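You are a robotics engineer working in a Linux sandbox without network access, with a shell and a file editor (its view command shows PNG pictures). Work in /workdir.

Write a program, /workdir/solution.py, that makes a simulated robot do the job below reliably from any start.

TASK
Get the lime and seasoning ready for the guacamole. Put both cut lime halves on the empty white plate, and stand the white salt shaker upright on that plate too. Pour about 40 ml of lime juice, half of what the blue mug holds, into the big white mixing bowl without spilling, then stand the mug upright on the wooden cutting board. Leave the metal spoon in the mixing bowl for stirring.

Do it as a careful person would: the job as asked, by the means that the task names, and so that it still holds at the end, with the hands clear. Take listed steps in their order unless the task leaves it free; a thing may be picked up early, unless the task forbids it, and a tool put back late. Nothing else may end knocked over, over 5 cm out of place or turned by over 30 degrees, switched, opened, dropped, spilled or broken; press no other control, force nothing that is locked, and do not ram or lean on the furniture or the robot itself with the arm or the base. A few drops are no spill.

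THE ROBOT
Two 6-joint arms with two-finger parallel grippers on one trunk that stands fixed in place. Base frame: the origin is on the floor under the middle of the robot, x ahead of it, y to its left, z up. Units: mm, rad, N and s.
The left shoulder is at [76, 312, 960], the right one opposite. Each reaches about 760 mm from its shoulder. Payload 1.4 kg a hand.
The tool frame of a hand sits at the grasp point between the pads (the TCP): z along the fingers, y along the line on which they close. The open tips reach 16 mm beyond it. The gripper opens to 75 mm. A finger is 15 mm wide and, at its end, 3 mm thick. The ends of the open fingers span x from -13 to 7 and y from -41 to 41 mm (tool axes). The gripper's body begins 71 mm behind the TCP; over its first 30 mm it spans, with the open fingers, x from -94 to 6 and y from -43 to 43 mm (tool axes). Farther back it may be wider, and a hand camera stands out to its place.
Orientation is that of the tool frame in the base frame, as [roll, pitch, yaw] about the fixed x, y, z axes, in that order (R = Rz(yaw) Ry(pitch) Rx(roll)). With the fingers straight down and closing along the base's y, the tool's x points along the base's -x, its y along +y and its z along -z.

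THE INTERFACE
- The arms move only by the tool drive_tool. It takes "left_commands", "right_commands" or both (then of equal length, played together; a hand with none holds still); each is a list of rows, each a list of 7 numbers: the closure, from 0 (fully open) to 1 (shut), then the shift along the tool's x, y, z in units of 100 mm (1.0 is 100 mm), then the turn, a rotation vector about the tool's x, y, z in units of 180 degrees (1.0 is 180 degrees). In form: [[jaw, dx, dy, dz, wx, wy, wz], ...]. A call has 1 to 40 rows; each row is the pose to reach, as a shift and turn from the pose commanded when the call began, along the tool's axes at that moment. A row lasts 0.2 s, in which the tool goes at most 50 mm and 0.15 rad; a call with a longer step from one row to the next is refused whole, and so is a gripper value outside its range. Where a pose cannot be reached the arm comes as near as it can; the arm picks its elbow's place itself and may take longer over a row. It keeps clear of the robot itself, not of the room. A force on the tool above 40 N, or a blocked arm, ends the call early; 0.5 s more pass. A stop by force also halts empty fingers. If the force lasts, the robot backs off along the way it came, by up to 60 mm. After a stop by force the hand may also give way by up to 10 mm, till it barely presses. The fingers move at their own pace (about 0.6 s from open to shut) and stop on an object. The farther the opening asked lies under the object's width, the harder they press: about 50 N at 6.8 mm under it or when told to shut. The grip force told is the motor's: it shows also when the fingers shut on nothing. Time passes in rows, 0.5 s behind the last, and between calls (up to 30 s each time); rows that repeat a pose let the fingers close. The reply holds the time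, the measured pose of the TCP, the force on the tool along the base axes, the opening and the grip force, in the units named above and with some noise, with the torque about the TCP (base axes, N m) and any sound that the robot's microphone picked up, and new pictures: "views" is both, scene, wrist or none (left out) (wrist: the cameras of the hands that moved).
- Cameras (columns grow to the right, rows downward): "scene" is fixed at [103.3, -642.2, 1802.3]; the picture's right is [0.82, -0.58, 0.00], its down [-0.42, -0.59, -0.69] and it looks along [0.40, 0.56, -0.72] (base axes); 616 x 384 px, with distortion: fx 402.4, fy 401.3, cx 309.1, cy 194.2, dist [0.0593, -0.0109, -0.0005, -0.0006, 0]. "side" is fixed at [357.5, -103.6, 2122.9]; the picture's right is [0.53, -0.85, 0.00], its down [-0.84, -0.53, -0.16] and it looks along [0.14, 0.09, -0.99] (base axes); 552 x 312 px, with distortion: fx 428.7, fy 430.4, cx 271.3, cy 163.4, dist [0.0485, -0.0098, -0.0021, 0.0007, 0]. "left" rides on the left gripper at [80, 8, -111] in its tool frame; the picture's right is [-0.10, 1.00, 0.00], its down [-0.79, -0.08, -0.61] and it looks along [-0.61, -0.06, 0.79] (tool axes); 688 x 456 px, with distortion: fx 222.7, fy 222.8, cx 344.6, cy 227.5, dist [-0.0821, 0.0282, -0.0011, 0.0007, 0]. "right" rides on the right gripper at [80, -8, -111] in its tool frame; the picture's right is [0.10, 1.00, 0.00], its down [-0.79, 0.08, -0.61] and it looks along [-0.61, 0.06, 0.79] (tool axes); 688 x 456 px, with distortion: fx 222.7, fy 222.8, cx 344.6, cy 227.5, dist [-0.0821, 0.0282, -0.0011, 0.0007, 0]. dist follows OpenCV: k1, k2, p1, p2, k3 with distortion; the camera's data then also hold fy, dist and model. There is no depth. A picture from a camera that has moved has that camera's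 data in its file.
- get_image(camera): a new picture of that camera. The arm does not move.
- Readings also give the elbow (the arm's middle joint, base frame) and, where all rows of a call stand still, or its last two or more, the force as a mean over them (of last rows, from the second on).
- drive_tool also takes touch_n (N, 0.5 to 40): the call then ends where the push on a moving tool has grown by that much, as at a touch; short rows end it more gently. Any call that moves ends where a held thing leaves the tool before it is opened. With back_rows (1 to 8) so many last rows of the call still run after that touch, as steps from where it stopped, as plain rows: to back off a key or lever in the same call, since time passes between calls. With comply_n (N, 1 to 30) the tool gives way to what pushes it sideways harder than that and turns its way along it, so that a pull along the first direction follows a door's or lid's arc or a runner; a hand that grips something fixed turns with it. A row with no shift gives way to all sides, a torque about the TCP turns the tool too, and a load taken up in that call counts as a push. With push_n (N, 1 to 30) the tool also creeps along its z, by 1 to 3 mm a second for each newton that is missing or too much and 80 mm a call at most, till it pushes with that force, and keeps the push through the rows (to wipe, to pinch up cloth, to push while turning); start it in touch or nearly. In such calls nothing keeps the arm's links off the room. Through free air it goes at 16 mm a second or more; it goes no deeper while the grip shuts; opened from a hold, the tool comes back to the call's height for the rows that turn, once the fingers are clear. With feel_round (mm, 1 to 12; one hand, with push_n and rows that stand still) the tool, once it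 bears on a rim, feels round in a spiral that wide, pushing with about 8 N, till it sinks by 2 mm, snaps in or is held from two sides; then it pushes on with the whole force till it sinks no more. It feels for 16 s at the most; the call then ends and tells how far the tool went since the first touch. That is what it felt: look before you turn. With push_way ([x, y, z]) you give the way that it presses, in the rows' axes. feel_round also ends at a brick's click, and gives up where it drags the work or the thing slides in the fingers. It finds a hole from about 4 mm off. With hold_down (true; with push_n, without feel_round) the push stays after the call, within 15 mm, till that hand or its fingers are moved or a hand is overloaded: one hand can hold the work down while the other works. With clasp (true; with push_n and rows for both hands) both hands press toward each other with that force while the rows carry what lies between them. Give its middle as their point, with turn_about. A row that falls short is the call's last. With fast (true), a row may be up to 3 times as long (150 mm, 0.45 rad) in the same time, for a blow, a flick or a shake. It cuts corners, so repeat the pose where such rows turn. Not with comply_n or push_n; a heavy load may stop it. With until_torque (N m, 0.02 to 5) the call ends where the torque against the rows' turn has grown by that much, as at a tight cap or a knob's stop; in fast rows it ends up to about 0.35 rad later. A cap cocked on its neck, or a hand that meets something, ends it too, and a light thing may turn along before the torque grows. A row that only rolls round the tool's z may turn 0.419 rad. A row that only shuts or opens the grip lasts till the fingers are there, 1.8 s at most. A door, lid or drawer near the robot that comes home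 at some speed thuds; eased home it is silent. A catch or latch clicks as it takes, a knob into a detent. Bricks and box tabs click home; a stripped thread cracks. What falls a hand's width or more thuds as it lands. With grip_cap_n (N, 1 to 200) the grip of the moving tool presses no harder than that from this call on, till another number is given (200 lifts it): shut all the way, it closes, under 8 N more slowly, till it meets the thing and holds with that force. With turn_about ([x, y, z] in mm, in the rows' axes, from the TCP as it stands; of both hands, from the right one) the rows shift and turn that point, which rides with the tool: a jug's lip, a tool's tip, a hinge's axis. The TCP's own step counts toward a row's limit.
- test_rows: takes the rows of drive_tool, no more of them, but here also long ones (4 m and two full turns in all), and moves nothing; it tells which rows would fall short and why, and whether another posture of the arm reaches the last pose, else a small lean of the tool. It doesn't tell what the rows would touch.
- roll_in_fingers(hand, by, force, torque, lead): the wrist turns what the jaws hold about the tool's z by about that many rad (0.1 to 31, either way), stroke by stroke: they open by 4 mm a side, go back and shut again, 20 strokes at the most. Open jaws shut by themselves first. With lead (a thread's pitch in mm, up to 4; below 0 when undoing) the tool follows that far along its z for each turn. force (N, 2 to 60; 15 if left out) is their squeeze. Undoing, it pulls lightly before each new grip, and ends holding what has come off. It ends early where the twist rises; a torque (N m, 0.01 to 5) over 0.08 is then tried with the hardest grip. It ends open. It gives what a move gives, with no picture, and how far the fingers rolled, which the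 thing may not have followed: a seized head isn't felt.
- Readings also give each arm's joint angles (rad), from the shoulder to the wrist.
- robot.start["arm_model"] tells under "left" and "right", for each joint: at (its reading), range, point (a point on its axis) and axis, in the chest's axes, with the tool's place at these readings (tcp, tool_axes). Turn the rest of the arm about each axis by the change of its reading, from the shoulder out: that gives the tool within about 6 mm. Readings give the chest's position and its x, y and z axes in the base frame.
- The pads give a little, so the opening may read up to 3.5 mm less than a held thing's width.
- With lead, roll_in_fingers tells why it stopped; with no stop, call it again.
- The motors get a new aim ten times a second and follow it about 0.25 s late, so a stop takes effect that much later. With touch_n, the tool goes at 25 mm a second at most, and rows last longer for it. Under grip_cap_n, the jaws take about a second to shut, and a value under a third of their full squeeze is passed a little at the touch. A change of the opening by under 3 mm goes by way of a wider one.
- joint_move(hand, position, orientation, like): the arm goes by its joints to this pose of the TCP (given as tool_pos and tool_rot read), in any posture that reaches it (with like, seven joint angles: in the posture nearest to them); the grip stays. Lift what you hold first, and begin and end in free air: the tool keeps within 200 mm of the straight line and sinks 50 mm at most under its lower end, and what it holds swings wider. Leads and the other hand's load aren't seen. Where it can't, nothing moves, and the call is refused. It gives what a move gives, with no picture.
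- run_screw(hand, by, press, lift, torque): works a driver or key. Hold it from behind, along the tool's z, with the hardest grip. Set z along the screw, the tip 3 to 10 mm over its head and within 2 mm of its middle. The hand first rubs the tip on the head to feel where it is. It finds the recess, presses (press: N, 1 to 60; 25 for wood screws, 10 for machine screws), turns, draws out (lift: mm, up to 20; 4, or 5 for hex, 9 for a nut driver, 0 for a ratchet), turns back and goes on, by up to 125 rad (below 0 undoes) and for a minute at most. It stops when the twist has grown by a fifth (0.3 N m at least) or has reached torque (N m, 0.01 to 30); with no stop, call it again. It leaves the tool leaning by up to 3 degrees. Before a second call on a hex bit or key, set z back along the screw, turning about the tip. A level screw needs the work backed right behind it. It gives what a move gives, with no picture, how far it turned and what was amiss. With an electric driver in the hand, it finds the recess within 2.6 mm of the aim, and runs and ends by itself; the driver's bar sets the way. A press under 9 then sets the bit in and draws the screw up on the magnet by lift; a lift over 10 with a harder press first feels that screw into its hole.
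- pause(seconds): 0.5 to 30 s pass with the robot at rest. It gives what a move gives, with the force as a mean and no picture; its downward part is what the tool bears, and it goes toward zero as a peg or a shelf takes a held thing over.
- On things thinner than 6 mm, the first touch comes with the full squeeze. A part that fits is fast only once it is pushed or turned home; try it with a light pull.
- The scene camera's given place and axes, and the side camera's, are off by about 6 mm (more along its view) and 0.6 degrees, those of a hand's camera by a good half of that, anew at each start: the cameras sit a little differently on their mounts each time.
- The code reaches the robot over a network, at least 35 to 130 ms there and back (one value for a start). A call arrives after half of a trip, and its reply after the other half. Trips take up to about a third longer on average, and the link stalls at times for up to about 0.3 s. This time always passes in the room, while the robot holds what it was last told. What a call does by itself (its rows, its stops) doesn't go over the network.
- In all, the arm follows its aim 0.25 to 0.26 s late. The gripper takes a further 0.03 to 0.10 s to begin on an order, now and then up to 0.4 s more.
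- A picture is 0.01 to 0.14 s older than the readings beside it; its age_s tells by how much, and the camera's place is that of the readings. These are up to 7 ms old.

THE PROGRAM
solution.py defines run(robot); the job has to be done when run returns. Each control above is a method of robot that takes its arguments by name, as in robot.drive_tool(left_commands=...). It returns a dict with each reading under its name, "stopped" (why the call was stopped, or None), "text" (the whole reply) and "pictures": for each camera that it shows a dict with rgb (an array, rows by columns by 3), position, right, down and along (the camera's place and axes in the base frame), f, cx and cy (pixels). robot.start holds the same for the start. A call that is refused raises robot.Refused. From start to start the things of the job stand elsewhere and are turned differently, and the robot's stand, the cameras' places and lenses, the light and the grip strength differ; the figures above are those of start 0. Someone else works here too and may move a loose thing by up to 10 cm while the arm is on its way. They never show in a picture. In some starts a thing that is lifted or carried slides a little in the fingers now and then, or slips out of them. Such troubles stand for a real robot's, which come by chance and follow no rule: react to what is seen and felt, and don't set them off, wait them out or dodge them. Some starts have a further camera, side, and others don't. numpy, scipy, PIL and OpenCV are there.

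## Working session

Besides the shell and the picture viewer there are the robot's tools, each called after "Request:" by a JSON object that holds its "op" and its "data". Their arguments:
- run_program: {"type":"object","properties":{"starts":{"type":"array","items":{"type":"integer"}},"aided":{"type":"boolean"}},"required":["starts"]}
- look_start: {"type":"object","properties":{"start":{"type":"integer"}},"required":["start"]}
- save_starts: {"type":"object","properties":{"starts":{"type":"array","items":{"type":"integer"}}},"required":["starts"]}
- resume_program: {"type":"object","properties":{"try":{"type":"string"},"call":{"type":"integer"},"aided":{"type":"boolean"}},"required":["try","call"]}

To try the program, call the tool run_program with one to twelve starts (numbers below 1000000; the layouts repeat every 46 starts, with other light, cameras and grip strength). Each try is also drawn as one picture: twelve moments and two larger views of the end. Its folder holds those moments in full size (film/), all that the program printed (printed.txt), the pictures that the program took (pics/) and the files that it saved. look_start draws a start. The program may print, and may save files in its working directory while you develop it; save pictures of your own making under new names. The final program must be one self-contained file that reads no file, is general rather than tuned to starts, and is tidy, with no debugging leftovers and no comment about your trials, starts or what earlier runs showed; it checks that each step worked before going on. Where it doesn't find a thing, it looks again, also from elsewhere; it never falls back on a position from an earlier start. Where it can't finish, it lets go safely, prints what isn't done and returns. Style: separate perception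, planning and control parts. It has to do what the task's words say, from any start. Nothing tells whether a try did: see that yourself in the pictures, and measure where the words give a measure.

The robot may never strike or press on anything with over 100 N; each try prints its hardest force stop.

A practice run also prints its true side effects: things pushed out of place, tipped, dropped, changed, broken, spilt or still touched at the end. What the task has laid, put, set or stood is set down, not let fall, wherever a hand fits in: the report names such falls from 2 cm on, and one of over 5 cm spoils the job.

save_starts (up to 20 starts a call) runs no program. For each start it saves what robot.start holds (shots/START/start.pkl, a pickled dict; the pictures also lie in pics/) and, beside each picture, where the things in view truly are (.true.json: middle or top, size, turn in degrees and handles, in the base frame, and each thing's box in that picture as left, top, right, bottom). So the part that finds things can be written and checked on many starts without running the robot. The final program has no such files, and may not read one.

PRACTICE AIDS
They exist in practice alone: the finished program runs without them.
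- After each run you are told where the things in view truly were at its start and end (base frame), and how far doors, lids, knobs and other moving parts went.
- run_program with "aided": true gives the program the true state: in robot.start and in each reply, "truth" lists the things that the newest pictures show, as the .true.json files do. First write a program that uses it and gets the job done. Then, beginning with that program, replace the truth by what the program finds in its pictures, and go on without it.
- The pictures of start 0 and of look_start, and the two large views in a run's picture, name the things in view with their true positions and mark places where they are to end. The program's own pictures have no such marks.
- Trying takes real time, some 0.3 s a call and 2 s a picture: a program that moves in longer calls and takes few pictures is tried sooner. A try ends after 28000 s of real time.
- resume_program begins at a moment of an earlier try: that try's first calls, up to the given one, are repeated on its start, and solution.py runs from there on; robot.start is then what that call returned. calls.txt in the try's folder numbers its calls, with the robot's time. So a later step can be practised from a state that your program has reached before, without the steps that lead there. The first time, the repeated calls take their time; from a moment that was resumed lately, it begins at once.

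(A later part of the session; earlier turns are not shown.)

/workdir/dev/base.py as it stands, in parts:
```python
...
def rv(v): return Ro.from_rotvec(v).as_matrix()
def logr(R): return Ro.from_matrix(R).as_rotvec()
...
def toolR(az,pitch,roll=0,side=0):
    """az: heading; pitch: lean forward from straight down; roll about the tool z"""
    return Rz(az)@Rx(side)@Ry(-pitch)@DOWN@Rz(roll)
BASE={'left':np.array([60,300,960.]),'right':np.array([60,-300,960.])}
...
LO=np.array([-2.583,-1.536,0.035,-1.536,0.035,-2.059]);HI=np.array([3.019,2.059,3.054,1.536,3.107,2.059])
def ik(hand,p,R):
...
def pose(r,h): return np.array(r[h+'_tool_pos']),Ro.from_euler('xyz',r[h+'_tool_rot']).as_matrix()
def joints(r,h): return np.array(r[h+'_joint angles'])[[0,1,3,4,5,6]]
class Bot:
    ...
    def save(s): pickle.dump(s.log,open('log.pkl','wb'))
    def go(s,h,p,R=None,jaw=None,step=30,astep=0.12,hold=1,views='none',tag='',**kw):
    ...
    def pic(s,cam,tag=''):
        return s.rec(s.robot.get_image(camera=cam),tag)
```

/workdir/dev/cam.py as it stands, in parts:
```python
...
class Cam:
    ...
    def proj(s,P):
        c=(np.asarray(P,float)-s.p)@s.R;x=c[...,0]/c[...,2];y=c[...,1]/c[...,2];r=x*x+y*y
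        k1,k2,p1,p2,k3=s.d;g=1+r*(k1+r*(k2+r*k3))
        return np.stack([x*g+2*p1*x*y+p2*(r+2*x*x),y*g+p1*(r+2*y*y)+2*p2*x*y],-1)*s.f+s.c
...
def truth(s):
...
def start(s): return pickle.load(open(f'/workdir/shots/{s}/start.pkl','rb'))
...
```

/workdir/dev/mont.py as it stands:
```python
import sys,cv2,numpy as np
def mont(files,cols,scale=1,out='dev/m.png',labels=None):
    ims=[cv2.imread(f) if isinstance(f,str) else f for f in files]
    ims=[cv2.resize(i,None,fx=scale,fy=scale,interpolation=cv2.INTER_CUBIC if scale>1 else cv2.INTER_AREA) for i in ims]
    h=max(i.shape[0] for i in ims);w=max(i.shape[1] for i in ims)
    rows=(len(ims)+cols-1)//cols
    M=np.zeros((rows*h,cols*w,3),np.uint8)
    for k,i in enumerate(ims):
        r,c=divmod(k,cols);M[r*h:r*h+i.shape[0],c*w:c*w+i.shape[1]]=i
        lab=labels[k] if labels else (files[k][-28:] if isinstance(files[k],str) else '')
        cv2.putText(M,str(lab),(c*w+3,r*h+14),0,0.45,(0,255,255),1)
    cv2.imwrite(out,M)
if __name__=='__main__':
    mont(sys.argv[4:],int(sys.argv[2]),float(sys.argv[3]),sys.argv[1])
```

View /workdir/dev/m2.png

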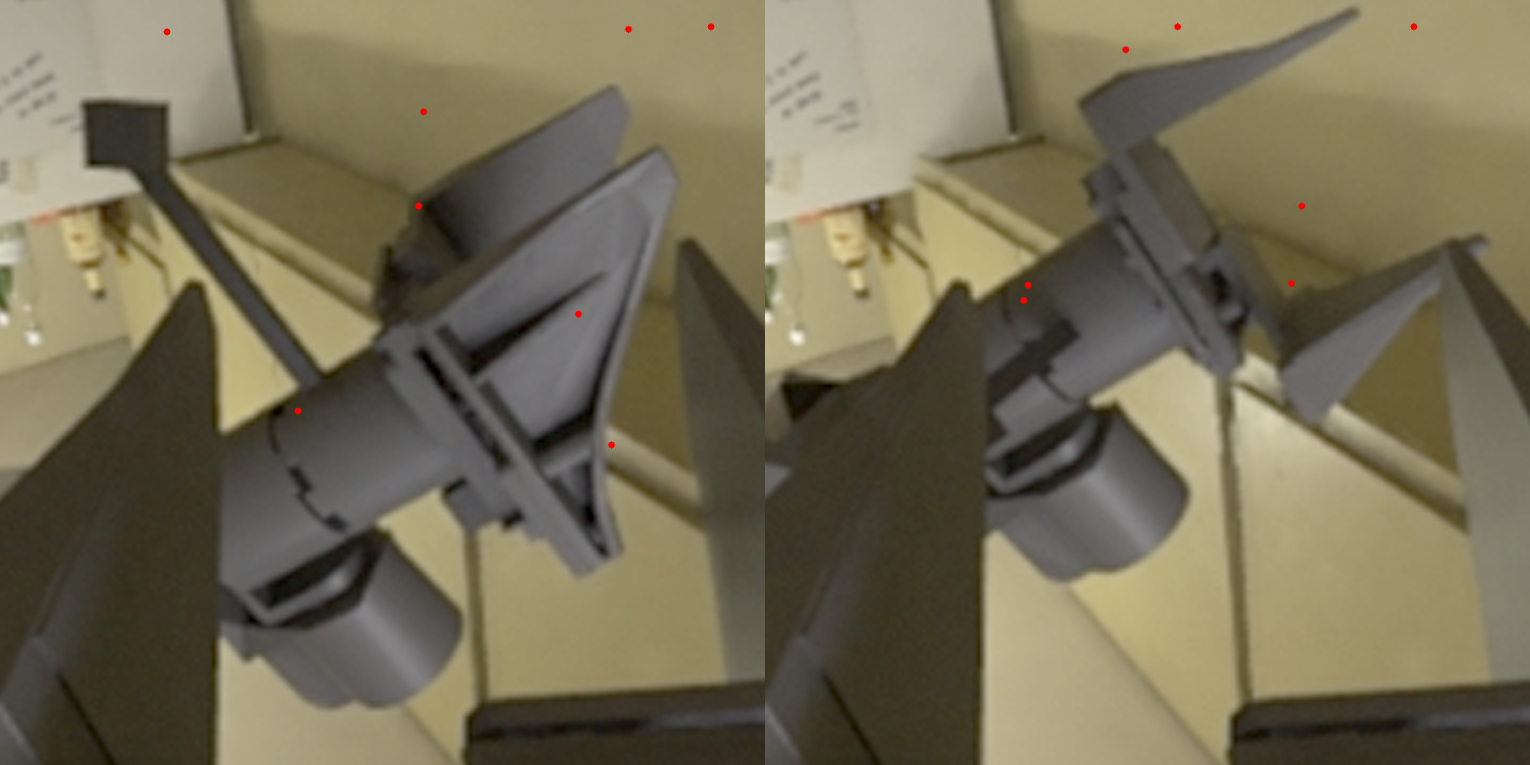

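```bash
cd /workdir; cat > dev/e2.py <<'E'
def ok(h,p,R,m=6):
    q,s=ik(h,np.array(p,float),R);return s>m and (q>LO+.05).all() and (q<HI-.05).all()
def run(robot):
    b=Bot(robot)
    T={}
    for t in robot.start['truth']:
        if 'centre' in t:T[t['name']]=np.array(t['centre'])
    off=T['mixing bowl']-[710,-10,983]
    rng=np.random.default_rng(int(abs(T['mug'].sum())))
    home={'right':[270,-380,1130],'left':[270,380,1130]}
    for h in BASE:
        p,R=b.cmd[h]
        if p[2]<1000:b.go(h,[p[0]-10,p[1],990],toolR(0,(10 if p[0]<330 else 30)*D))
        b.go(h,home[h],toolR(0,35*D),views='wrist')
    for h in BASE:
        n=0
        while n<11:
            tgt=off+[rng.uniform(380,700),rng.uniform(-430,200),rng.uniform(1090,1150)]
            if (tgt[1]<-170 and h=='left') or (tgt[1]>170 and h=='right'):continue
            az=np.arctan2(*(tgt-BASE[h])[1::-1])
            roll,side=(rng.uniform(-70,70)*D,rng.uniform(-25,25)*D) if n%3==2 else (0,0)
            for pitch in range(20,80,5):
                R=toolR(az,pitch*D,roll,side)
                if ok(h,tgt,R,10):break
            else: continue
            if (tgt+R@[80,0,-111])[2]<1075:continue
            p0,R0=b.cmd[h];w=logr(R0.T@R)
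            if not all(ok(h,p0+(tgt-p0)*k,R0@rv(w*k),3) for k in np.linspace(0.1,1,10)):continue
            b.go(h,tgt,R,views='wrist',step=40,hold=2);n+=1
        b.go(h,home[h],toolR(0,35*D),views='both',step=40)
    b.pic('side')
    b.save()
E
cat dev/base.py dev/e2.py > solution.py
```

```text
(no output)
```

Request:
{"op": "run_program", "data": {"starts": [0,9,15,36], "aided": true}}

```text
start 0: the program ran to its end; ended at 66 s after 28 calls; force stops 0; side effects: none; picture: runs/005_start0/film.png
truly, at the start (base frame, mm): lime half middle [618.0, -184.0, 948.0], turned -180.0 degrees; side plate top [637.0, -434.0, 921.0], turned -87.0 degrees; lime half middle [554.0, -178.0, 948.0], turned -140.0 degrees; salt shaker middle [752.0, -193.0, 980.0], turned -82.0 degrees; mug middle [480.0, -12.0, 982.0], turned 75.0 degrees; mixing bowl middle [710.0, -10.0, 983.0], turned 180.0 degrees; cutting board top [624.0, -40.0, 935.0], turned 180.0 degrees; spoon middle [612.0, 166.0, 944.0], turned 176.0 degrees; red onion middle [430.0, 600.0, 948.0], turned 180.0 degrees; dishwasher start button middle [412.0, 10.0, 825.0], slid to -0.0 (shut 0.0, open 2.0); side plate middle [637.0, -434.0, 925.0], turned -87.0 degrees; cilantro bunch middle [429.0, 747.0, 953.0], turned 180.0 degrees; dishwasher power button middle [412.0, 70.0, 825.0], slid to -0.0 (shut 0.0, open 2.0); dishwasher door middle [443.0, -178.0, 524.0], turned to -0.0 degrees (shut 0.0, open 88.0); cutlery drawer middle [517.0, 565.0, 752.0], slid to 0.0 (shut 0.0, open 360.0); cutting board middle [624.0, -40.0, 925.0], turned -179.0 degrees
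truly, at the end (base frame, mm): lime half middle [618.0, -184.0, 948.0], turned -180.0 degrees; side plate top [637.0, -434.0, 921.0], turned -87.0 degrees; lime half middle [554.0, -178.0, 948.0], turned -140.0 degrees; salt shaker middle [752.0, -193.0, 980.0], turned -82.0 degrees; mug middle [480.0, -12.0, 982.0], turned 75.0 degrees; mixing bowl middle [710.0, -10.0, 983.0], turned 180.0 degrees; cutting board top [624.0, -40.0, 935.0], turned 180.0 degrees; spoon middle [612.0, 166.0, 944.0], turned 176.0 degrees; red onion middle [430.0, 600.0, 948.0], turned 180.0 degrees; side plate middle [637.0, -434.0, 925.0], turned -87.0 degrees; dishwasher power button middle [412.0, 70.0, 825.0], slid to -0.0 (shut 0.0, open 2.0); cilantro bunch middle [429.0, 747.0, 953.0], turned 180.0 degrees
truly, parts that move: dishwasher start button slides from 0 (shut) to 2 (open) mm: -0 at the start, -0 to -0 on the way, -0 at the end; dishwasher power button slides from 0 (shut) to 2 (open) mm: -0 at the start, -0 to -0 on the way, -0 at the end; dishwasher door turns from 0 (shut) to 88 (open) degrees: -0 at the start, -0 to -0 on the way, -0 at the end; cutlery drawer slides from 0 (shut) to 360 (open) mm: 0 at the start, 0 to 0 on the way, 0 at the end; kettle switch turns from 0 (shut) to 14 (open) degrees: 0 at the start, 0 to 0 on the way, 0 at the end; kettle lid turns from 0 (shut) to 82 (open) degrees: -0 at the start, -0 to -0 on the way, -0 at the end
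ft at [ 665.4  116.  1121.2] err [-2.38 -0.41  2.9 ] [ 0.13  0.06 -0.11] F [-7.7, 1.8, -3.4] T [0.07, 0.0, -0.04] w 75.1 g 0.0 stop None
 t=28.9 left at [ 459.1  186.5 1089.4] err [ 3.62 -1.81 -1.3 ] [ 0.22 -0.06 -0.25] F [4.7, -0.6, 2.0] T [-0.02, -0.03, 0.01] w 75.1 g 0.1 stop None
 t=31.7 left at [ 424.3 -134.7 1101.5] err [-1.34 -2.89  7.87] [-0.79 -0.16  0.08] F [-4.7, 5.3, -3.5] T [-0.09, 0.0, 0.0] w 75.1 g 0.1 stop None
 t=34.1 left at [ 527.8   94.6 1108.2] err [0.31 1.43 3.56] [-0.27 -0.55  0.2 ] F [-2.0, 1.0, -1.6] T [-0.02, -0.01, 0.02] w 75.1 g 0.0 stop None
 t=36.9 left at [ 273.2  379.9 1128.5] err [ 3.2 -0.1 -1.5] [-0.17  0.22 -0.03] F [-0.8, 1.1, -2.4] T [0.02, -0.04, -0.03] w 75.1 g 0.0 stop None
 t=39.5 right at [ 574.  -349.3 1113.9] err [-0.47  0.67  6.85] [-0.11 -0.48  0.23] F [-6.4, 0.2, -4.0] T [-0.02, -0.07, 0.06] w 74.8 g 0.0 stop None
 t=41.7 right at [ 671.5 -169.6 1136.1] err [-4.61  1.79  2.29] [0.38 0.35 0.12] F [-6.7, -1.3, -2.3] T [0.01, 0.03, 0.0] w 74.8 g 0.1 stop None
 t=44.5 right at [ 453.    72.2 1108.9] err [-0.72  1.05  2.26] [ 0.4  -0.44  0.72] F [-1.7, -2.3, -1.3] T [0.03, 0.0, 0.11] w 74.8 g 0.0 stop None
 t=46.5 right at [ 452.7  -84.5 1132.3] err [ 3.02  1.79 -2.66] [-0.06 -0.22 -0.08] F [3.1, 1.9, 3.1] T [-0.02, -0.02, -0.06] w 74.8 g 0.0 stop None
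 t=48.3 right at [ 526.2 -201.1 1134.4] err [-2.73 -0.42  3.17] [-0.1   0.18  0.04] F [-5.8, 0.2, -4.2] T [0.0, 0.0, -0.04] w 74.8 g 0.1 stop None
 t=51.3 right at [ 438.8   29.4 1150.1] err [-0.34 -0.83  3.51] [ 1.   -0.08 -0.09] F [-3.6, -4.5, -3.3] T [0.06, -0.04, 0.0] w 74.8 g 0.0 stop None
 t=53.9 right at [ 574.9  -10.5 1108.1] err [-3.5  -0.78  1.63] [-0.27 -0.14  0.34] F [-0.1, 0.2, 0.0] T [-0.11, 0.03, -0.01] w 74.8 g 0.1 stop None
 t=56.9 right at [ 596.  -369.3 1152.2] err [-0.31  1.77  4.35] [ 0.16 -0.66 -0.09] F [-7.6, 0.0, -5.7] T [0.02, -0.08, -0.06] w 74.8 g 0.0 stop None
 t=59.7 right at [ 649.3  -31.3 1140.9] err [-3.03 -2.53  2.76] [-0.17 -0.45 -0.14] F [-5.7, -2.6, -2.1] T [-0.05, -0.01, -0.01] w 74.8 g 0.2 stop None
 t=62.2 right at [ 467.1 -176.2 1139.3] err [ 0.63  4.59 -4.46] [0.42 0.35 0.31] F [1.5, 1.9, 2.0] T [0.06, -0.01, -0.04] w 74.8 g 0.0 stop None
 t=63.6 right at [ 451.2 -207.  1095.3] err [ 0.53  3.62 -2.81] [-0.01  0.19  0.23] F [4.3, 1.7, 3.8] T [0.05, 0.03, 0.03] w 74.8 g 0.1 stop None
 t=65.8 right at [ 269.7 -380.2 1131.3] err [-0.3 -0.2  1.3] [-0.31 -0.52 -0.13] F [0.4, 1.2, -0.8] T [-0.05, -0.01, -0.03] w 74.8 g 0.1 stop None

start 9: the program ran to its end; ended at 67 s after 28 calls; force stops 0; side effects: none; picture: runs/005_start9/film.png
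truly, at the start (base frame, mm): lime half middle [618.0, -134.0, 948.0], turned -180.0 degrees; side plate top [611.0, -427.0, 921.0], turned 91.0 degrees; lime half middle [554.0, -128.0, 948.0], turned -140.0 degrees; salt shaker middle [710.0, -225.0, 980.0], turned -12.0 degrees; mug middle [479.0, 39.0, 982.0], turned -7.0 degrees; mixing bowl middle [710.0, 40.0, 983.0], turned 180.0 degrees; cutting board top [624.0, 10.0, 935.0], turned 180.0 degrees; spoon middle [633.0, 237.0, 944.0], turned 10.0 degrees; red onion middle [430.0, 650.0, 948.0], turned 180.0 degrees; side plate middle [611.0, -427.0, 925.0], turned 91.0 degrees; dishwasher start button middle [412.0, 60.0, 825.0], slid to -0.0 (shut 0.0, open 2.0); cilantro bunch middle [429.0, 797.0, 953.0], turned 180.0 degrees; dishwasher door middle [443.0, -128.0, 524.0], turned to -0.0 degrees (shut 0.0, open 88.0); cutlery drawer middle [517.0, 615.0, 752.0], slid to 0.0 (shut 0.0, open 360.0); dishwasher power button middle [412.0, 120.0, 825.0], slid to -0.0 (shut 0.0, open 2.0); cutting board middle [624.0, 10.0, 925.0], turned -179.0 degrees
truly, at the end (base frame, mm): lime half middle [618.0, -134.0, 948.0], turned -180.0 degrees; side plate top [611.0, -427.0, 921.0], turned 91.0 degrees; lime half middle [554.0, -128.0, 948.0], turned -140.0 degrees; salt shaker middle [710.0, -225.0, 980.0], turned -12.0 degrees; mug middle [479.0, 39.0, 982.0], turned -7.0 degrees; mixing bowl middle [710.0, 40.0, 983.0], turned 180.0 degrees; cutting board top [624.0, 10.0, 935.0], turned 180.0 degrees; spoon middle [633.0, 237.0, 944.0], turned 10.0 degrees; red onion middle [430.0, 650.0, 948.0], turned 180.0 degrees; side plate middle [611.0, -427.0, 925.0], turned 91.0 degrees; dishwasher power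 button middle [412.0, 120.0, 825.0], slid to -0.0 (shut 0.0, open 2.0)
truly, parts that move: dishwasher start button slides from 0 (shut) to 2 (open) mm: -0 at the start, -0 to -0 on the way, -0 at the end; dishwasher door turns from 0 (shut) to 88 (open) degrees: -0 at the start, -0 to -0 on the way, -0 at the end; cutlery drawer slides from 0 (shut) to 360 (open) mm: 0 at the start, 0 to 0 on the way, 0 at the end; dishwasher power button slides from 0 (shut) to 2 (open) mm: -0 at the start, -0 to -0 on the way, -0 at the end; kettle switch turns from 0 (shut) to 14 (open) degrees: 0 at the start, 0 to 0 on the way, 0 at the end; kettle lid turns from 0 (shut) to 82 (open) degrees: -0 at the start, -0 to -0 on the way, -0 at the end; tea box lid turns from 0 (shut) to 100 (open) degrees: -0 at the start, -0 to -0 on the way, -0 at the end
9 left at [ 470.9   81.4 1116.5] err [ 1.73 -1.3  -6.4 ] [ 0.07  0.75 -0.09] F [-1.0, -0.5, -3.0] T [-0.05, -0.04, -0.02] w 75.0 g 0.1 stop None
 t=26.1 left at [ 403.2  -33.2 1112.5] err [ 2.28  0.68 -6.33] [1.13 0.52 0.11] F [4.3, -3.2, 4.3] T [0.06, 0.01, -0.03] w 75.0 g 0.0 stop None
 t=29.0 left at [ 636.1  205.6 1145.2] err [-3.02 -0.21  2.98] [0.03 0.25 0.41] F [-6.6, 0.0, -4.6] T [0.01, 0.02, 0.06] w 75.0 g 0.0 stop None
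 t=31.0 left at [ 534.6   42.3 1132.5] err [-0.04  1.74  4.76] [-0.29 -0.63  0.11] F [-3.5, 2.3, -3.5] T [-0.04, -0.06, 0.02] w 75.0 g 0.0 stop None
 t=34.1 left at [ 271.7  380.9 1127. ] err [ 1.7  0.9 -3. ] [-0.03  0.68  0.07] F [0.4, -1.3, -3.1] T [0.04, -0.01, 0.04] w 75.0 g 0.1 stop None
 t=36.5 right at [ 442.3 -218.  1092. ] err [-0.26 -1.91  1.76] [ 0.24 -0.22  0.13] F [-3.1, -1.5, -3.7] T [0.02, -0.03, 0.04] w 75.2 g 0.1 stop None
 t=38.7 right at [ 387.1  -16.7 1150.8] err [-1.97 -2.64  1.13] [ 0.36  0.02 -0.15] F [-4.0, -4.6, -6.2] T [0.11, 0.0, 0.06] w 75.2 g 0.0 stop None
 t=41.6 right at [ 609.8   80.8 1094.9] err [-3.03 -0.84  4.56] [ 0.12 -0.07 -0.29] F [0.1, 1.1, 1.7] T [-0.03, 0.05, 0.0] w 75.2 g 0.1 stop None
 t=45.0 right at [ 602.4 -311.3 1135.3] err [ 0.09 -0.96  2.08] [-0.52 -0.51  0.04] F [-6.6, 0.4, -4.9] T [-0.04, -0.06, -0.03] w 75.2 g 0.2 stop None
 t=47.1 right at [ 476.2 -309.9 1090. ] err [ 3.16  0.63 -5.07] [0.05 0.59 0.07] F [4.5, 1.1, 3.2] T [0.01, 0.0, -0.02] w 75.2 g 0.1 stop None
 t=51.1 right at [ 460.7   16.7 1120.1] err [-0.31 -1.87  2.96] [ 0.73 -0.25 -0.67] F [-4.5, -5.2, -4.3] T [0.03, -0.03, -0.04] w 75.2 g 0.0 stop None
 t=54.4 right at [ 519.4  -66.  1085.4] err [ 0.54  1.73 -6.51] [-0.9   0.53  0.08] F [2.2, 2.3, 1.5] T [-0.04, -0.01, 0.0] w 75.2 g 0.0 stop None
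 t=56.8 right at [ 627.9 -310.7 1097.6] err [-2.45  0.83  1.19] [-0.21  0.29  0.18] F [-7.5, 0.7, -3.2] T [0.04, 0.03, 0.02] w 75.2 g 0.0 stop None
 t=59.5 right at [ 650.5  -64.  1102.7] err [0.19 0.17 5.66] [ 0.69 -0.35  0.13] F [3.7, 1.0, 1.9] T [0.06, 0.08, 0.01] w 75.2 g 0.1 stop None
 t=62.6 right at [ 447.3 -311.6 1126.2] err [ 2.13 -0.8  -4.69] [-0.32  0.5   0.35] F [-0.5, 1.0, -1.8] T [-0.05, -0.06, -0.03] w 75.2 g 0.1 stop None
 t=64.8 right at [ 409.1 -113.1 1131.5] err [-0.61 -0.31  1.27] [ 0.36 -0.29 -0.24] F [-2.3, -3.1, -4.5] T [0.06, -0.02, 0.0] w 75.2 g 0.0 stop None
 t=67.2 right at [ 271.5 -382.  1130.8] err [ 1.5 -2.   0.8] [-0.17 -0.12 -0.14] F [1.3, 0.4, 0.7] T [-0.06, -0.05, -0.03] w 75.2 g 0.1 stop None

start 15: the program ran to its end; ended at 67 s after 28 calls; force stops 0; side effects: none; picture: runs/005_start15/film.png
truly, at the start (base frame, mm): lime half middle [568.0, 66.0, 948.0], turned -180.0 degrees; side plate top [577.0, -173.0, 921.0], turned -91.0 degrees; lime half middle [504.0, 72.0, 948.0], turned -140.0 degrees; salt shaker middle [674.0, 96.0, 980.0], turned -177.0 degrees; mug middle [454.0, 272.0, 982.0], turned -94.0 degrees; mixing bowl middle [660.0, 240.0, 983.0], turned 180.0 degrees; cutting board top [574.0, 210.0, 935.0], turned 180.0 degrees; spoon middle [471.0, 451.0, 944.0], turned 180.0 degrees; side plate middle [577.0, -173.0, 925.0], turned -91.0 degrees; dishwasher start button middle [362.0, 260.0, 825.0], slid to -0.0 (shut 0.0, open 2.0); cutting board middle [574.0, 210.0, 925.0], turned -179.0 degrees; red onion middle [380.0, 850.0, 948.0], turned 180.0 degrees; fork middle [615.0, 605.0, 926.0], turned -3.0 degrees
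truly, at the end (base frame, mm): lime half middle [568.0, 66.0, 948.0], turned -180.0 degrees; side plate top [577.0, -173.0, 921.0], turned -91.0 degrees; lime half middle [504.0, 72.0, 948.0], turned -140.0 degrees; salt shaker middle [674.0, 96.0, 980.0], turned -177.0 degrees; mug middle [454.0, 272.0, 982.0], turned -94.0 degrees; mixing bowl middle [660.0, 240.0, 983.0], turned 180.0 degrees; cutting board top [574.0, 210.0, 935.0], turned 180.0 degrees; spoon middle [471.0, 451.0, 944.0], turned 180.0 degrees; dishwasher power button middle [362.0, 320.0, 825.0], slid to -0.0 (shut 0.0, open 2.0); dishwasher start button middle [362.0, 260.0, 825.0], slid to -0.0 (shut 0.0, open 2.0); cutting board middle [574.0, 210.0, 925.0], turned -179.0 degrees; side plate middle [577.0, -173.0, 925.0], turned -91.0 degrees
truly, parts that move: dishwasher start button slides from 0 (shut) to 2 (open) mm: -0 at the start, -0 to -0 on the way, -0 at the end; dishwasher power button slides from 0 (shut) to 2 (open) mm: -0 at the start, -0 to -0 on the way, -0 at the end; kettle switch turns from 0 (shut) to 14 (open) degrees: 0 at the start, 0 to 0 on the way, 0 at the end; kettle lid turns from 0 (shut) to 82 (open) degrees: -0 at the start, -0 to -0 on the way, -0 at the end; tea box lid turns from 0 (shut) to 100 (open) degrees: -0 at the start, -0 to -0 on the way, -0 at the end
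at [ 514.9  -60.3 1111.1] err [0.59 2.29 4.41] [-0.21 -0.35  0.25] F [-3.8, 3.0, -2.7] T [-0.04, -0.06, 0.0] w 74.8 g 0.1 stop None
 t=28.3 left at [ 425.5  341.9 1118.2] err [ 2.66 -2.82 -3.16] [-0.47  0.4  -0.19] F [0.1, -0.4, -2.0] T [-0.09, -0.06, 0.02] w 74.8 g 0.1 stop None
 t=30.1 left at [ 346.2  228.  1103.2] err [ 2.7   1.24 -0.84] [ 0.4   0.14 -0.09] F [4.1, -0.8, 3.4] T [0.02, 0.01, -0.03] w 74.8 g 0.0 stop None
 t=32.4 left at [ 579.8  247.6 1116. ] err [-1.99 -2.69  2.17] [ 0.17 -0.32 -0.36] F [2.8, -0.8, 2.2] T [0.03, 0.03, -0.08] w 74.8 g 0.0 stop None
 t=35.0 left at [ 272.5  380.4 1131.3] err [2.5 0.4 1.3] [ 0.07 -0.18 -0.04] F [1.2, 0.7, 2.1] T [0.09, -0.04, 0.03] w 74.8 g 0.0 stop None
 t=37.2 right at [ 381.  -175.8 1114.9] err [-1.09 -2.19  0.54] [ 0.25 -0.13  0.18] F [-3.4, -2.4, -4.0] T [0.03, 0.01, 0.04] w 75.0 g 0.1 stop None
 t=38.6 right at [ 387.7 -106.1 1105.2] err [-0.41 -1.42  1.56] [0.17 0.19 0.03] F [-2.2, -1.2, -2.7] T [-0.05, 0.02, 0.05] w 75.0 g 0.1 stop None
 t=42.3 right at [ 366.5   82.9 1151. ] err [ 0.16 -1.84  1.69] [ 0.45  0.44 -0.19] F [-1.4, -6.0, -3.9] T [0.06, 0.04, -0.01] w 75.0 g 0.0 stop None
 t=46.3 right at [ 510.7 -168.6 1101.7] err [-1.35 -0.24  2.05] [-0.08 -0.33  0.18] F [-4.5, -1.0, -4.7] T [-0.04, -0.03, -0.01] w 75.0 g 0.1 stop None
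 t=48.7 right at [ 542.5   95.4 1131.5] err [-1.28 -3.12  0.9 ] [ 0.08  0.56 -0.24] F [-5.2, -5.2, -4.0] T [0.01, 0.07, 0.01] w 75.0 g 0.0 stop None
 t=51.2 right at [ 415.6   91.6 1134.2] err [ 2.67  0.14 -1.27] [-0.07  0.01  0.05] F [2.7, 3.1, 2.9] T [-0.01, -0.02, 0.06] w 75.0 g 0.1 stop None
 t=53.8 right at [ 567.6  111.4 1145.7] err [-3.94  0.12  3.08] [ 0.24  0.33 -0.22] F [-5.6, -3.5, -2.2] T [-0.05, 0.08, -0.04] w 75.0 g 0.0 stop None
 t=56.0 right at [ 621.9  -93.4 1140. ] err [ 1.56  1.42 -6.15] [-0.16  0.4  -0.11] F [5.6, 2.5, 3.7] T [0.02, -0.03, -0.01] w 75.0 g 0.1 stop None
 t=59.0 right at [ 409.8 -128.2 1103.1] err [ 2.77  1.43 -1.77] [ 0.27  0.2  -0.22] F [4.2, 2.8, 4.0] T [0.05, -0.01, -0.01] w 75.0 g 0.2 stop None
 t=62.0 right at [ 605.9 -157.  1103. ] err [-4.85  2.66  1.48] [-0.02  0.17  0.55] F [-5.4, -1.8, -2.8] T [0.01, 0.0, 0.05] w 75.0 g 0.0 stop None
 t=63.9 right at [ 591.1  -33.1 1099.8] err [-2.51 -1.25 -0.08] [-0.27  0.65  0.02] F [-4.9, -2.5, -2.7] T [-0.01, 0.02, 0.03] w 75.0 g 0.0 stop None
 t=67.1 right at [ 271.1 -380.3 1128.5] err [ 1.1 -0.3 -1.5] [-0.26  0.28 -0.27] F [2.2, 2.8, -0.6] T [-0.01, 0.0, -0.08] w 75.0 g 0.1 stop None

start 36: the program ran to its end; ended at 67 s after 28 calls; force stops 0; side effects: none; picture: runs/005_start36/film.png
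truly, at the start (base frame, mm): lime half middle [568.0, 166.0, 948.0], turned -180.0 degrees; side plate top [514.0, -100.0, 921.0], turned 90.0 degrees; lime half middle [504.0, 172.0, 948.0], turned -140.0 degrees; salt shaker middle [741.0, 163.0, 980.0], turned -99.0 degrees; mug middle [437.0, 405.0, 982.0], turned -161.0 degrees; mixing bowl middle [660.0, 340.0, 983.0], turned 180.0 degrees; cutting board top [574.0, 310.0, 935.0], turned 180.0 degrees; spoon middle [611.0, 520.0, 944.0], turned -4.0 degrees; dishwasher power button middle [362.0, 420.0, 825.0], slid to -0.0 (shut 0.0, open 2.0); dishwasher start button middle [362.0, 360.0, 825.0], slid to -0.0 (shut 0.0, open 2.0); side plate middle [514.0, -100.0, 925.0], turned 90.0 degrees; cutting board middle [574.0, 310.0, 925.0], turned -179.0 degrees; food tub middle [672.0, -455.0, 835.0], turned -170.0 degrees; red plate middle [670.0, -455.0, 771.0], turned -180.0 degrees; dish towel middle [352.0, -551.0, 555.0]
truly, at the end (base frame, mm): lime half middle [568.0, 166.0, 948.0], turned -180.0 degrees; side plate top [514.0, -100.0, 921.0], turned 90.0 degrees; lime half middle [504.0, 172.0, 948.0], turned -140.0 degrees; salt shaker middle [741.0, 163.0, 980.0], turned -99.0 degrees; mug middle [437.0, 405.0, 982.0], turned -161.0 degrees; mixing bowl middle [660.0, 340.0, 983.0], turned 180.0 degrees; cutting board top [574.0, 310.0, 935.0], turned 180.0 degrees; spoon middle [611.0, 520.0, 944.0], turned -4.0 degrees; dishwasher start button middle [362.0, 360.0, 825.0], slid to -0.0 (shut 0.0, open 2.0); dishwasher power button middle [362.0, 420.0, 825.0], slid to -0.0 (shut 0.0, open 2.0); cutting board middle [574.0, 310.0, 925.0], turned -179.0 degrees; side plate middle [514.0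, -100.0, 925.0], turned 90.0 degrees
truly, parts that move: dishwasher power button slides from 0 (shut) to 2 (open) mm: -0 at the start, -0 to -0 on the way, -0 at the end; dishwasher start button slides from 0 (shut) to 2 (open) mm: -0 at the start, -0 to -0 on the way, -0 at the end; kettle switch turns from 0 (shut) to 14 (open) degrees: 0 at the start, 0 to 0 on the way, 0 at the end; kettle lid turns from 0 (shut) to 82 (open) degrees: -0 at the start, -0 to -0 on the way, -0 at the end; tea box lid turns from 0 (shut) to 100 (open) degrees: -0 at the start, -0 to -0 on the way, -0 at the end
left at [ 442.8  293.1 1118. ] err [15.97  2.72  1.85] [ 0.26 -2.68 -0.14] F [2.5, 0.7, -0.5] T [0.0, -0.36, -0.05] w 74.9 g 0.0 stop None
 t=28.8 left at [ 514.7   76.5 1134.9] err [0.17 2.1  5.02] [-0.26 -0.76  0.83] F [-7.4, 4.9, -8.1] T [-0.01, -0.1, 0.05] w 74.9 g 0.0 stop None
 t=32.1 left at [ 383.6  194.6 1149.4] err [ 3.97 -0.53 -0.26] [ 0.26 -0.21 -0.1 ] F [2.6, -1.7, 3.8] T [0.05, -0.06, -0.03] w 74.9 g 0.0 stop None
 t=34.3 left at [ 336.6    0.9 1108.5] err [ 0.4  -0.75  2.47] [-0.47 -0.54  0.58] F [-2.4, 3.6, -3.6] T [-0.09, -0.05, 0.03] w 74.9 g 0.0 stop None
 t=37.1 left at [ 270.   380.7 1127.8] err [ 0.   0.7 -2.2] [ 0.17 -0.07 -0.09] F [0.1, -0.9, -0.8] T [0.04, -0.03, -0.03] w 74.9 g 0.1 stop None
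 t=40.8 right at [ 633.2  -21.3 1139. ] err [-1.28 -4.98  6.61] [ 0.42 -0.26 -0.65] F [2.9, 0.5, 3.2] T [-0.01, 0.11, -0.05] w 74.8 g 0.1 stop None
 t=42.5 right at [ 542.9   -1.9 1145.7] err [5.28 0.54 2.32] [ 0.38 -0.69  0.12] F [4.7, 3.0, 3.5] T [0.02, -0.07, 0.0] w 74.8 g 0.1 stop None
 t=44.9 right at [ 594.5   -7.4 1115.6] err [-0.84 -1.3   3.3 ] [0.52 0.1  0.06] F [-10.8, -7.9, -6.8] T [0.11, -0.06, 0.06] w 74.8 g 0.1 stop None
 t=47.1 right at [ 418.2  -55.8 1139.4] err [ 4.71  4.18 -2.82] [-0.17 -0.11 -0.05] F [4.6, 1.9, 3.0] T [0.0, -0.07, 0.04] w 74.8 g 0.0 stop None
 t=48.9 right at [ 558.9   -9.2 1134.2] err [-4.32 -1.18 -2.08] [-0.15  0.59 -0.13] F [-5.2, -1.6, -3.0] T [-0.01, 0.12, -0.04] w 74.8 g 0.1 stop None
 t=52.0 right at [ 422.8   10.9 1110. ] err [ 5.44  0.71 -2.73] [-0.2  -0.21 -0.25] F [4.8, 2.5, 3.8] T [0.0, -0.09, 0.03] w 74.8 g 0.0 stop None
 t=55.2 right at [ 574.7   63.9 1150.5] err [-4.01 -1.84  8.37] [ 0.71 -0.35 -0.33] F [-2.3, -0.6, -0.4] T [-0.04, 0.05, 0.0] w 74.8 g 0.0 stop None
 t=57.5 right at [ 416.5  -53.4 1127.8] err [ 0.84  0.27 -0.89] [-0.26 -0.33  0.28] F [1.5, 2.5, 2.5] T [-0.04, -0.04, 0.02] w 74.8 g 0.1 stop None
 t=59.9 right at [ 544.8   74.6 1120.3] err [-1.17 -4.28  1.7 ] [-0.12  0.37  0.12] F [-2.1, -2.9, -1.5] T [-0.05, 0.07, 0.04] w 74.8 g 0.1 stop None
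 t=62.1 right at [ 473.9   -3.1 1094. ] err [ 0.7   0.76 -5.73] [-0.57  0.54 -0.16] F [-0.6, 0.1, -2.9] T [0.03, -0.05, -0.05] w 74.8 g 0.1 stop None
 t=63.8 right at [ 536.5   34.5 1133.3] err [-2.96  0.65  3.33] [ 0.08  0.07 -0.09] F [7.0, 6.1, 6.1] T [-0.06, 0.13, 0.04] w 74.8 g 0.0 stop None
 t=67.2 right at [ 270.6 -381.6 1128.1] err [ 0.6 -1.6 -1.9] [-0.07 -0.06 -0.26] F [-0.3, 1.7, -3.8] T [0.01, -0.01, -0.11] w 74.8 g 0.1 stop None
```

```bash
cd /workdir/dev; grep -n "15.97" -B2 ../runs/005_start36/printed.txt | cut -c1-200; cat > c1.py <<'E'
from cam import *
L=pickle.load(open('../runs/005_start36/log.pkl','rb'))
for tag,r,cmd in L:
    if 't' in r and 24<r['t']<28: print(joints(r,'left'),ik('left',*cmd['left']))
import collections
S=collections.defaultdict(list)
for s in range(60):
    T=truth(s);b=np.array(T['mixing bowl'][0]['centre'])-[710,-10,983]
    for cn in('side','scene'):
        c=Cam(start(s)['pictures'][cn]);im=cv2.GaussianBlur(c.rgb.astype(np.float32),(0,0),1)
        m=np.array(T['mug'][0]['centre']);d=c.p-m;d[2]=0;d/=np.linalg.norm(d)
        P={'plate':np.array(T['side plate'][0]['centre']),'bowl':b+[710,-10,990],'lime':np.array(T['lime half'][1]['centre'])+[0,0,14],'salt':np.array(T['salt shaker'][0]['centre'])+[0,0,35],
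           'boardA':b+[500,-230,935],'boardB':b+[620,-110,935],'boardC':b+[760,160,935],'counter':b+[600,280,915],'counter2':b+[780,-400,915],'floor':b+[250,-200,0]}
        if cn=='scene':P['mug']=m+d*39
        for n,p in P.items():
            u=c.proj(p).round().astype(int)
            if 0<=u[0]<im.shape[1] and 0<=u[1]<im.shape[0]:
                v=im[u[1],u[0]]+4;S[n].append([np.log(v[0]/v[1]),np.log(v[2]/v[1]),v[1]])
for n,v in S.items():
    v=np.array(v);print(n,len(v),*[np.percentile(v[:,i],[3,15,50,85,97]) for i in range(3)])
E
python3 c1.py; P=../runs/005_start; python3 mont.py m.png 3 0.9 ${P}9/pics/00[2-3]_left.png ${P}15/pics/00[2-3]_left.png ${P}36/pics/00[2-3]_left.png  ${P}9/pics/00[4-5]_right.png ${P}15/pics/00[4-5]_right.png ${P}36/pics/00[4-5]_right.png; ls ${P}9/pics | grep png | tr '\n' ' '
```

```text
9- t=19.9 left at [ 442.4  161.1 1102.3] err [ 5.97 -1.8  -0.79] [-0.73 -0.5   0.35] F [5.8, -2.6, 4.1] T [-0.13, -0.09, 0.0] w 74.9 g 0.0 stop None
10- t=23.0 left at [ 618.2  388.7 1138.5] err [-4.78 -0.54  3.08] [ 0.39 -0.16  0.02] F [-7.0, -2.1, -4.3] T [0.02, -0.01, -0.01] w 74.9 g 0.0 stop None
11: t=25.2 left at [ 442.8  293.1 1118. ] err [15.97  2.72  1.85] [ 0.26 -2.68 -0.14] F [2.5, 0.7, -0.5] T [0.0, -0.36, -0.05] w 74.9 g 0.0 stop None
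[ 0.02  0.31  0.92  1.43  1.57 -0.01] (array([0.03, 0.29, 0.94, 1.48, 1.57, 0.  ]), np.float64(30.993873778032366))
plate 120 [-0.01  0.02  0.05  0.07  0.09] [-0.22 -0.21 -0.19 -0.16 -0.14] [128.49 140.4  154.67 175.17 192.22]
bowl 120 [-0.04 -0.01  0.02  0.04  0.06] [-0.22 -0.17 -0.14 -0.11 -0.08] [116.19 128.46 140.07 159.66 177.24]
lime 120 [-0.13 -0.08 -0.04 -0.02  0.01] [-1.1  -1.02 -0.93 -0.8  -0.69] [ 66.33 121.67 142.5  161.95 182.21]
salt 120 [-0.01  0.02  0.05  0.09  0.15] [-0.41 -0.28 -0.17 -0.11 -0.05] [105.62 135.14 158.88 185.93 210.62]
boardA 120 [0.08 0.41 0.46 0.49 0.51] [-0.85 -0.79 -0.7  -0.57 -0.27] [ 47.01  56.57  65.76  78.64 102.09]
boardB 120 [0.03 0.55 0.6  0.65 0.69] [-0.56 -0.5  -0.44 -0.36 -0.13] [ 37.39  41.24  49.73  59.89 131.34]
boardC 120 [0.02 0.06 0.35 0.38 0.41] [-0.69 -0.63 -0.56 -0.27 -0.2 ] [ 67.19  75.3   92.66 135.12 151.15]
counter 117 [0.05 0.07 0.1  0.12 0.14] [-0.39 -0.36 -0.33 -0.29 -0.25] [129.87 146.14 164.77 183.61 202.02]
counter2 120 [0.05 0.09 0.13 0.16 0.18] [-0.51 -0.5  -0.47 -0.43 -0.23] [ 89.95 103.74 120.09 136.9  153.71]
floor 84 [0.01 0.07 0.21 0.25 0.27] [-0.52 -0.49 -0.44 -0.16 -0.03] [ 42.03  69.78  84.59 112.6  189.55]
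mug 60 [-0.75 -0.67 -0.53 -0.15  0.37] [-0.31  0.3   0.37  0.65  0.68] [27.09 35.71 48.04 66.43 87.53]
000_left.png 000_right.png 000_scene.png 000_side.png 001_left.png 003_right.png 005_left.png 006_left.png 008_left.png 009_left.png 011_left.png 012_left.png 013_left.png 015_left.png 016_left.png 017_left.png 019_left.png 020_left.png 020_scene.png 021_right.png 022_right.png 023_right.png 025_right.png 026_right.png 028_right.png 029_right.png 031_right.png 032_right.png 034_right.png 035_right.png 037_right.png 037_scene.png 038_side.png [ WARN:0@0.016] global loadsave.cpp:275 findDecoder imread_('../runs/005_start9/pics/00[2-3]_left.png'): can't open/read file: check file path/integrity
[ WARN:0@0.017] global loadsave.cpp:275 findDecoder imread_('../runs/005_start15/pics/00[2-3]_left.png'): can't open/read file: check file path/integrity
[ WARN:0@0.017] global loadsave.cpp:275 findDecoder imread_('../runs/005_start36/pics/00[2-3]_left.png'): can't open/read file: check file path/integrity
[ WARN:0@0.017] global loadsave.cpp:275 findDecoder imread_('../runs/005_start9/pics/00[4-5]_right.png'): can't open/read file: check file path/integrity
[ WARN:0@0.017] global loadsave.cpp:275 findDecoder imread_('../runs/005_start15/pics/00[4-5]_right.png'): can't open/read file: check file path/integrity
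[ WARN:0@0.017] global loadsave.cpp:275 findDecoder imread_('../runs/005_start36/pics/00[4-5]_right.png'): can't open/read file: check file path/integrity
Traceback (most recent call last):
  File "/workdir/dev/mont.py", line 14, in <module>
    mont(sys.argv[4:],int(sys.argv[2]),float(sys.argv[3]),sys.argv[1])
    ~~~~^^^^^^^^^^^^^^^^^^^^^^^^^^^^^^^^^^^^^^^^^^^^^^^^^^^^^^^^^^^^^^
  File "/workdir/dev/mont.py", line 4, in mont
    ims=[cv2.resize(i,None,fx=scale,fy=scale,interpolation=cv2.INTER_CUBIC if scale>1 else cv2.INTER_AREA) for i in ims]
         ~~~~~~~~~~^^^^^^^^^^^^^^^^^^^^^^^^^^^^^^^^^^^^^^^^^^^^^^^^^^^^^^^^^^^^^^^^^^^^^^^^^^^^^^^^^^^^^^^
cv2.error: OpenCV(4.12.0) /io/opencv/modules/imgproc/src/resize.cpp:4208: error: (-215:Assertion failed) !ssize.empty() in function 'resize'
```

View /workdir/dev/m.png

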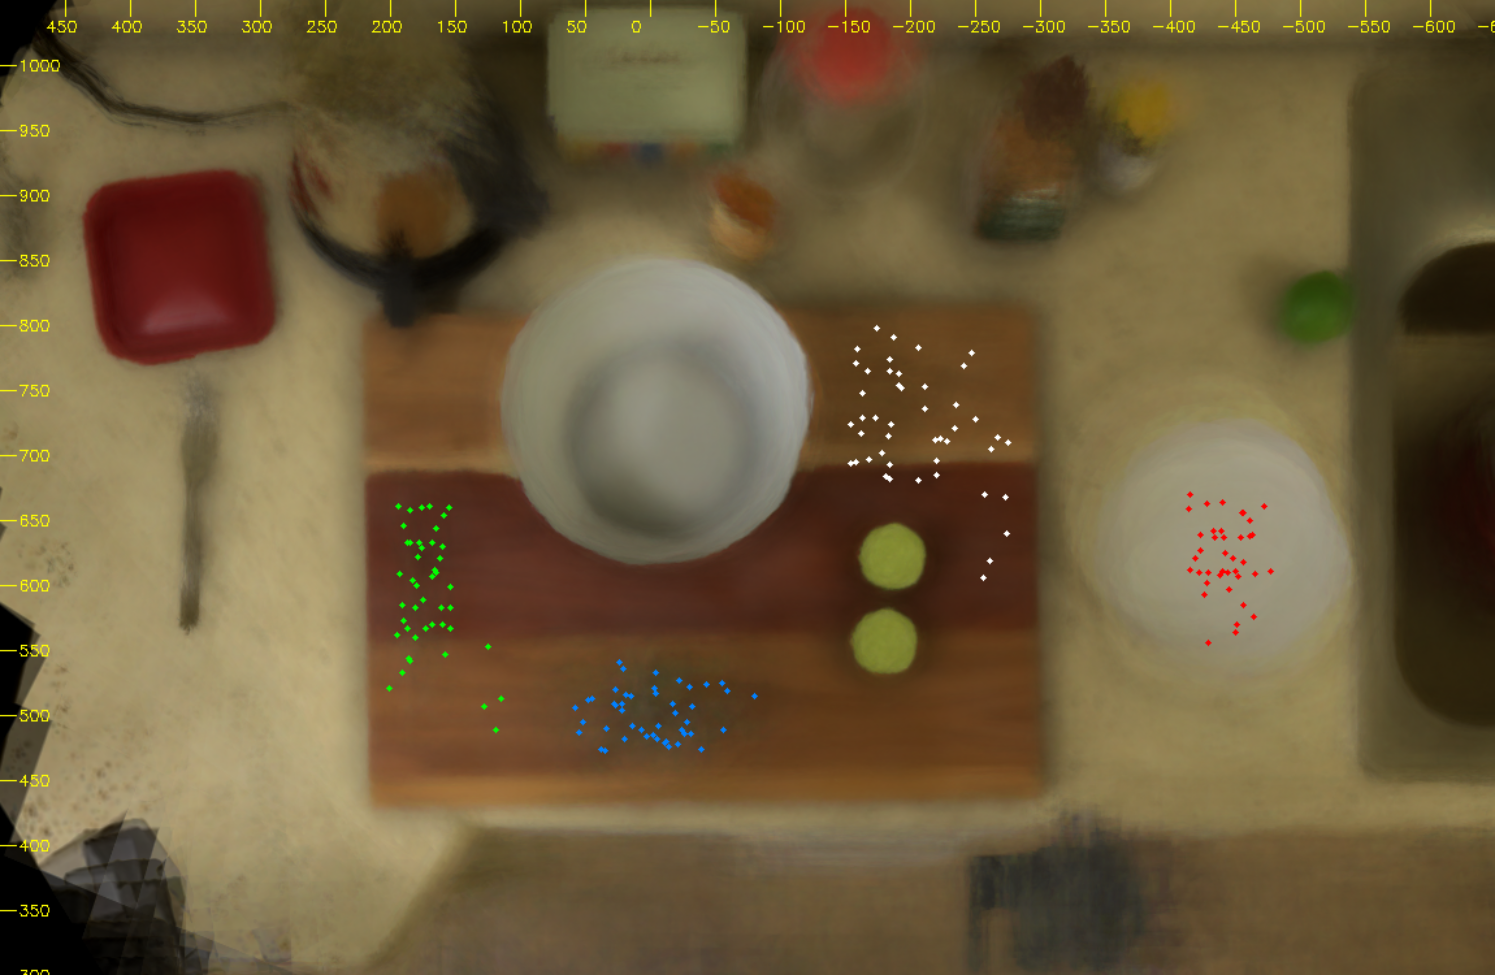

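```bash
cd /workdir/dev; rm -f m.png m2.png; cat > f1.py <<'E'
from cam import *
from mont import mont
o=[]
for h in('left','right'):
    ims=[];ms=[]
    for s in range(60):
        st=start(s);c=Cam(st['pictures'][h]);p,R=pose(st,h)
        ms.append(np.r_[R.T@(c.p-p),(R.T@c.R).ravel()])
        l=np.log(c.rgb+6.);ims.append(np.clip((l[...,2]-l[...,0]+.35)/.25,0,1)*(c.rgb[...,1]<120))
    print(h,np.round(np.mean(ms,0),4).tolist(),np.std(ms,0))
    M=np.mean(ims,0);np.save(f'mask_{h}.npy',M)
    k=3
    im=cv2.cvtColor(cv2.resize((M*255).astype(np.uint8),None,fx=k,fy=k,interpolation=cv2.INTER_CUBIC),cv2.COLOR_GRAY2BGR)
    m=np.mean(ms,0);c.p=m[:3];c.R=m[3:].reshape(3,3)
    for sg in(-1,1):
        for line in ([[6,37.5,16],[6,37.5,-71]],[[-5,37.5,16],[-55,37.5,-45],[-90,37.5,-71]],[[6,40.5,16],[6,48,-20],[6,60,-60]]):
            P=np.array(line)*[1,sg,1.];P=np.vstack([np.linspace(a,b,10) for a,b in zip(P,P[1:])])
            cv2.polylines(im,[((c.proj(P)+.5)*k).astype(np.int32)],False,(0,0,255))
    o.append(im[180*k:456*k,170*k:530*k])
    if h=='left':
        for v in range(200,345,8):
            r=M[v];e=np.flatnonzero(np.diff((r>.5).astype(int)));e=[x+(0.5-r[x])/(r[x+1]-r[x]) for x in e if 170<x<530]
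            print(v,np.array(e))
mont(o,2,.8,'m.png')
E
python3 f1.py
```

```text
left [80.3839, 7.8638, -111.2525, -0.0975, -0.7871, -0.6091, 0.9952, -0.0771, -0.0597, 0.0001, -0.612, 0.7908] [0.17 0.17 0.16 0.   0.   0.   0.   0.   0.   0.   0.   0.  ]
200 []
208 []
216 [276.2  289.53]
224 [270.52 290.35 421.34 425.64]
232 [264.75 290.17 422.29 438.58]
240 [257.3  290.01 426.22 449.21]
248 [249.83 289.55 430.   459.48]
256 [241.5  288.87 434.28 470.06]
264 [233.29 287.76 438.47 480.  ]
272 [225.36 286.5  442.47 489.09]
280 [217.06 284.56 446.56 496.24]
288 [209.59 281.71 450.73 501.77]
296 [204.12 278.01 451.84 507.56]
304 [199.15 273.16 419.4  513.71]
312 [199.49 265.72 362.14 517.71]
320 [206.09 260.12 354.11 520.57 521.78 522.06]
328 [214.51 255.78 351.9  522.43 526.8  527.54]
336 [223.02 254.56 348.8  518.77]
344 [232.53 251.96 283.88 501.89]
right [80.4546, -7.9825, -111.2523, 0.0975, -0.7871, -0.6091, 0.9952, 0.0772, 0.0596, 0.0001, -0.612, 0.7909] [0.97 0.79 0.3  0.   0.   0.   0.   0.   0.   0.   0.   0.  ]
```

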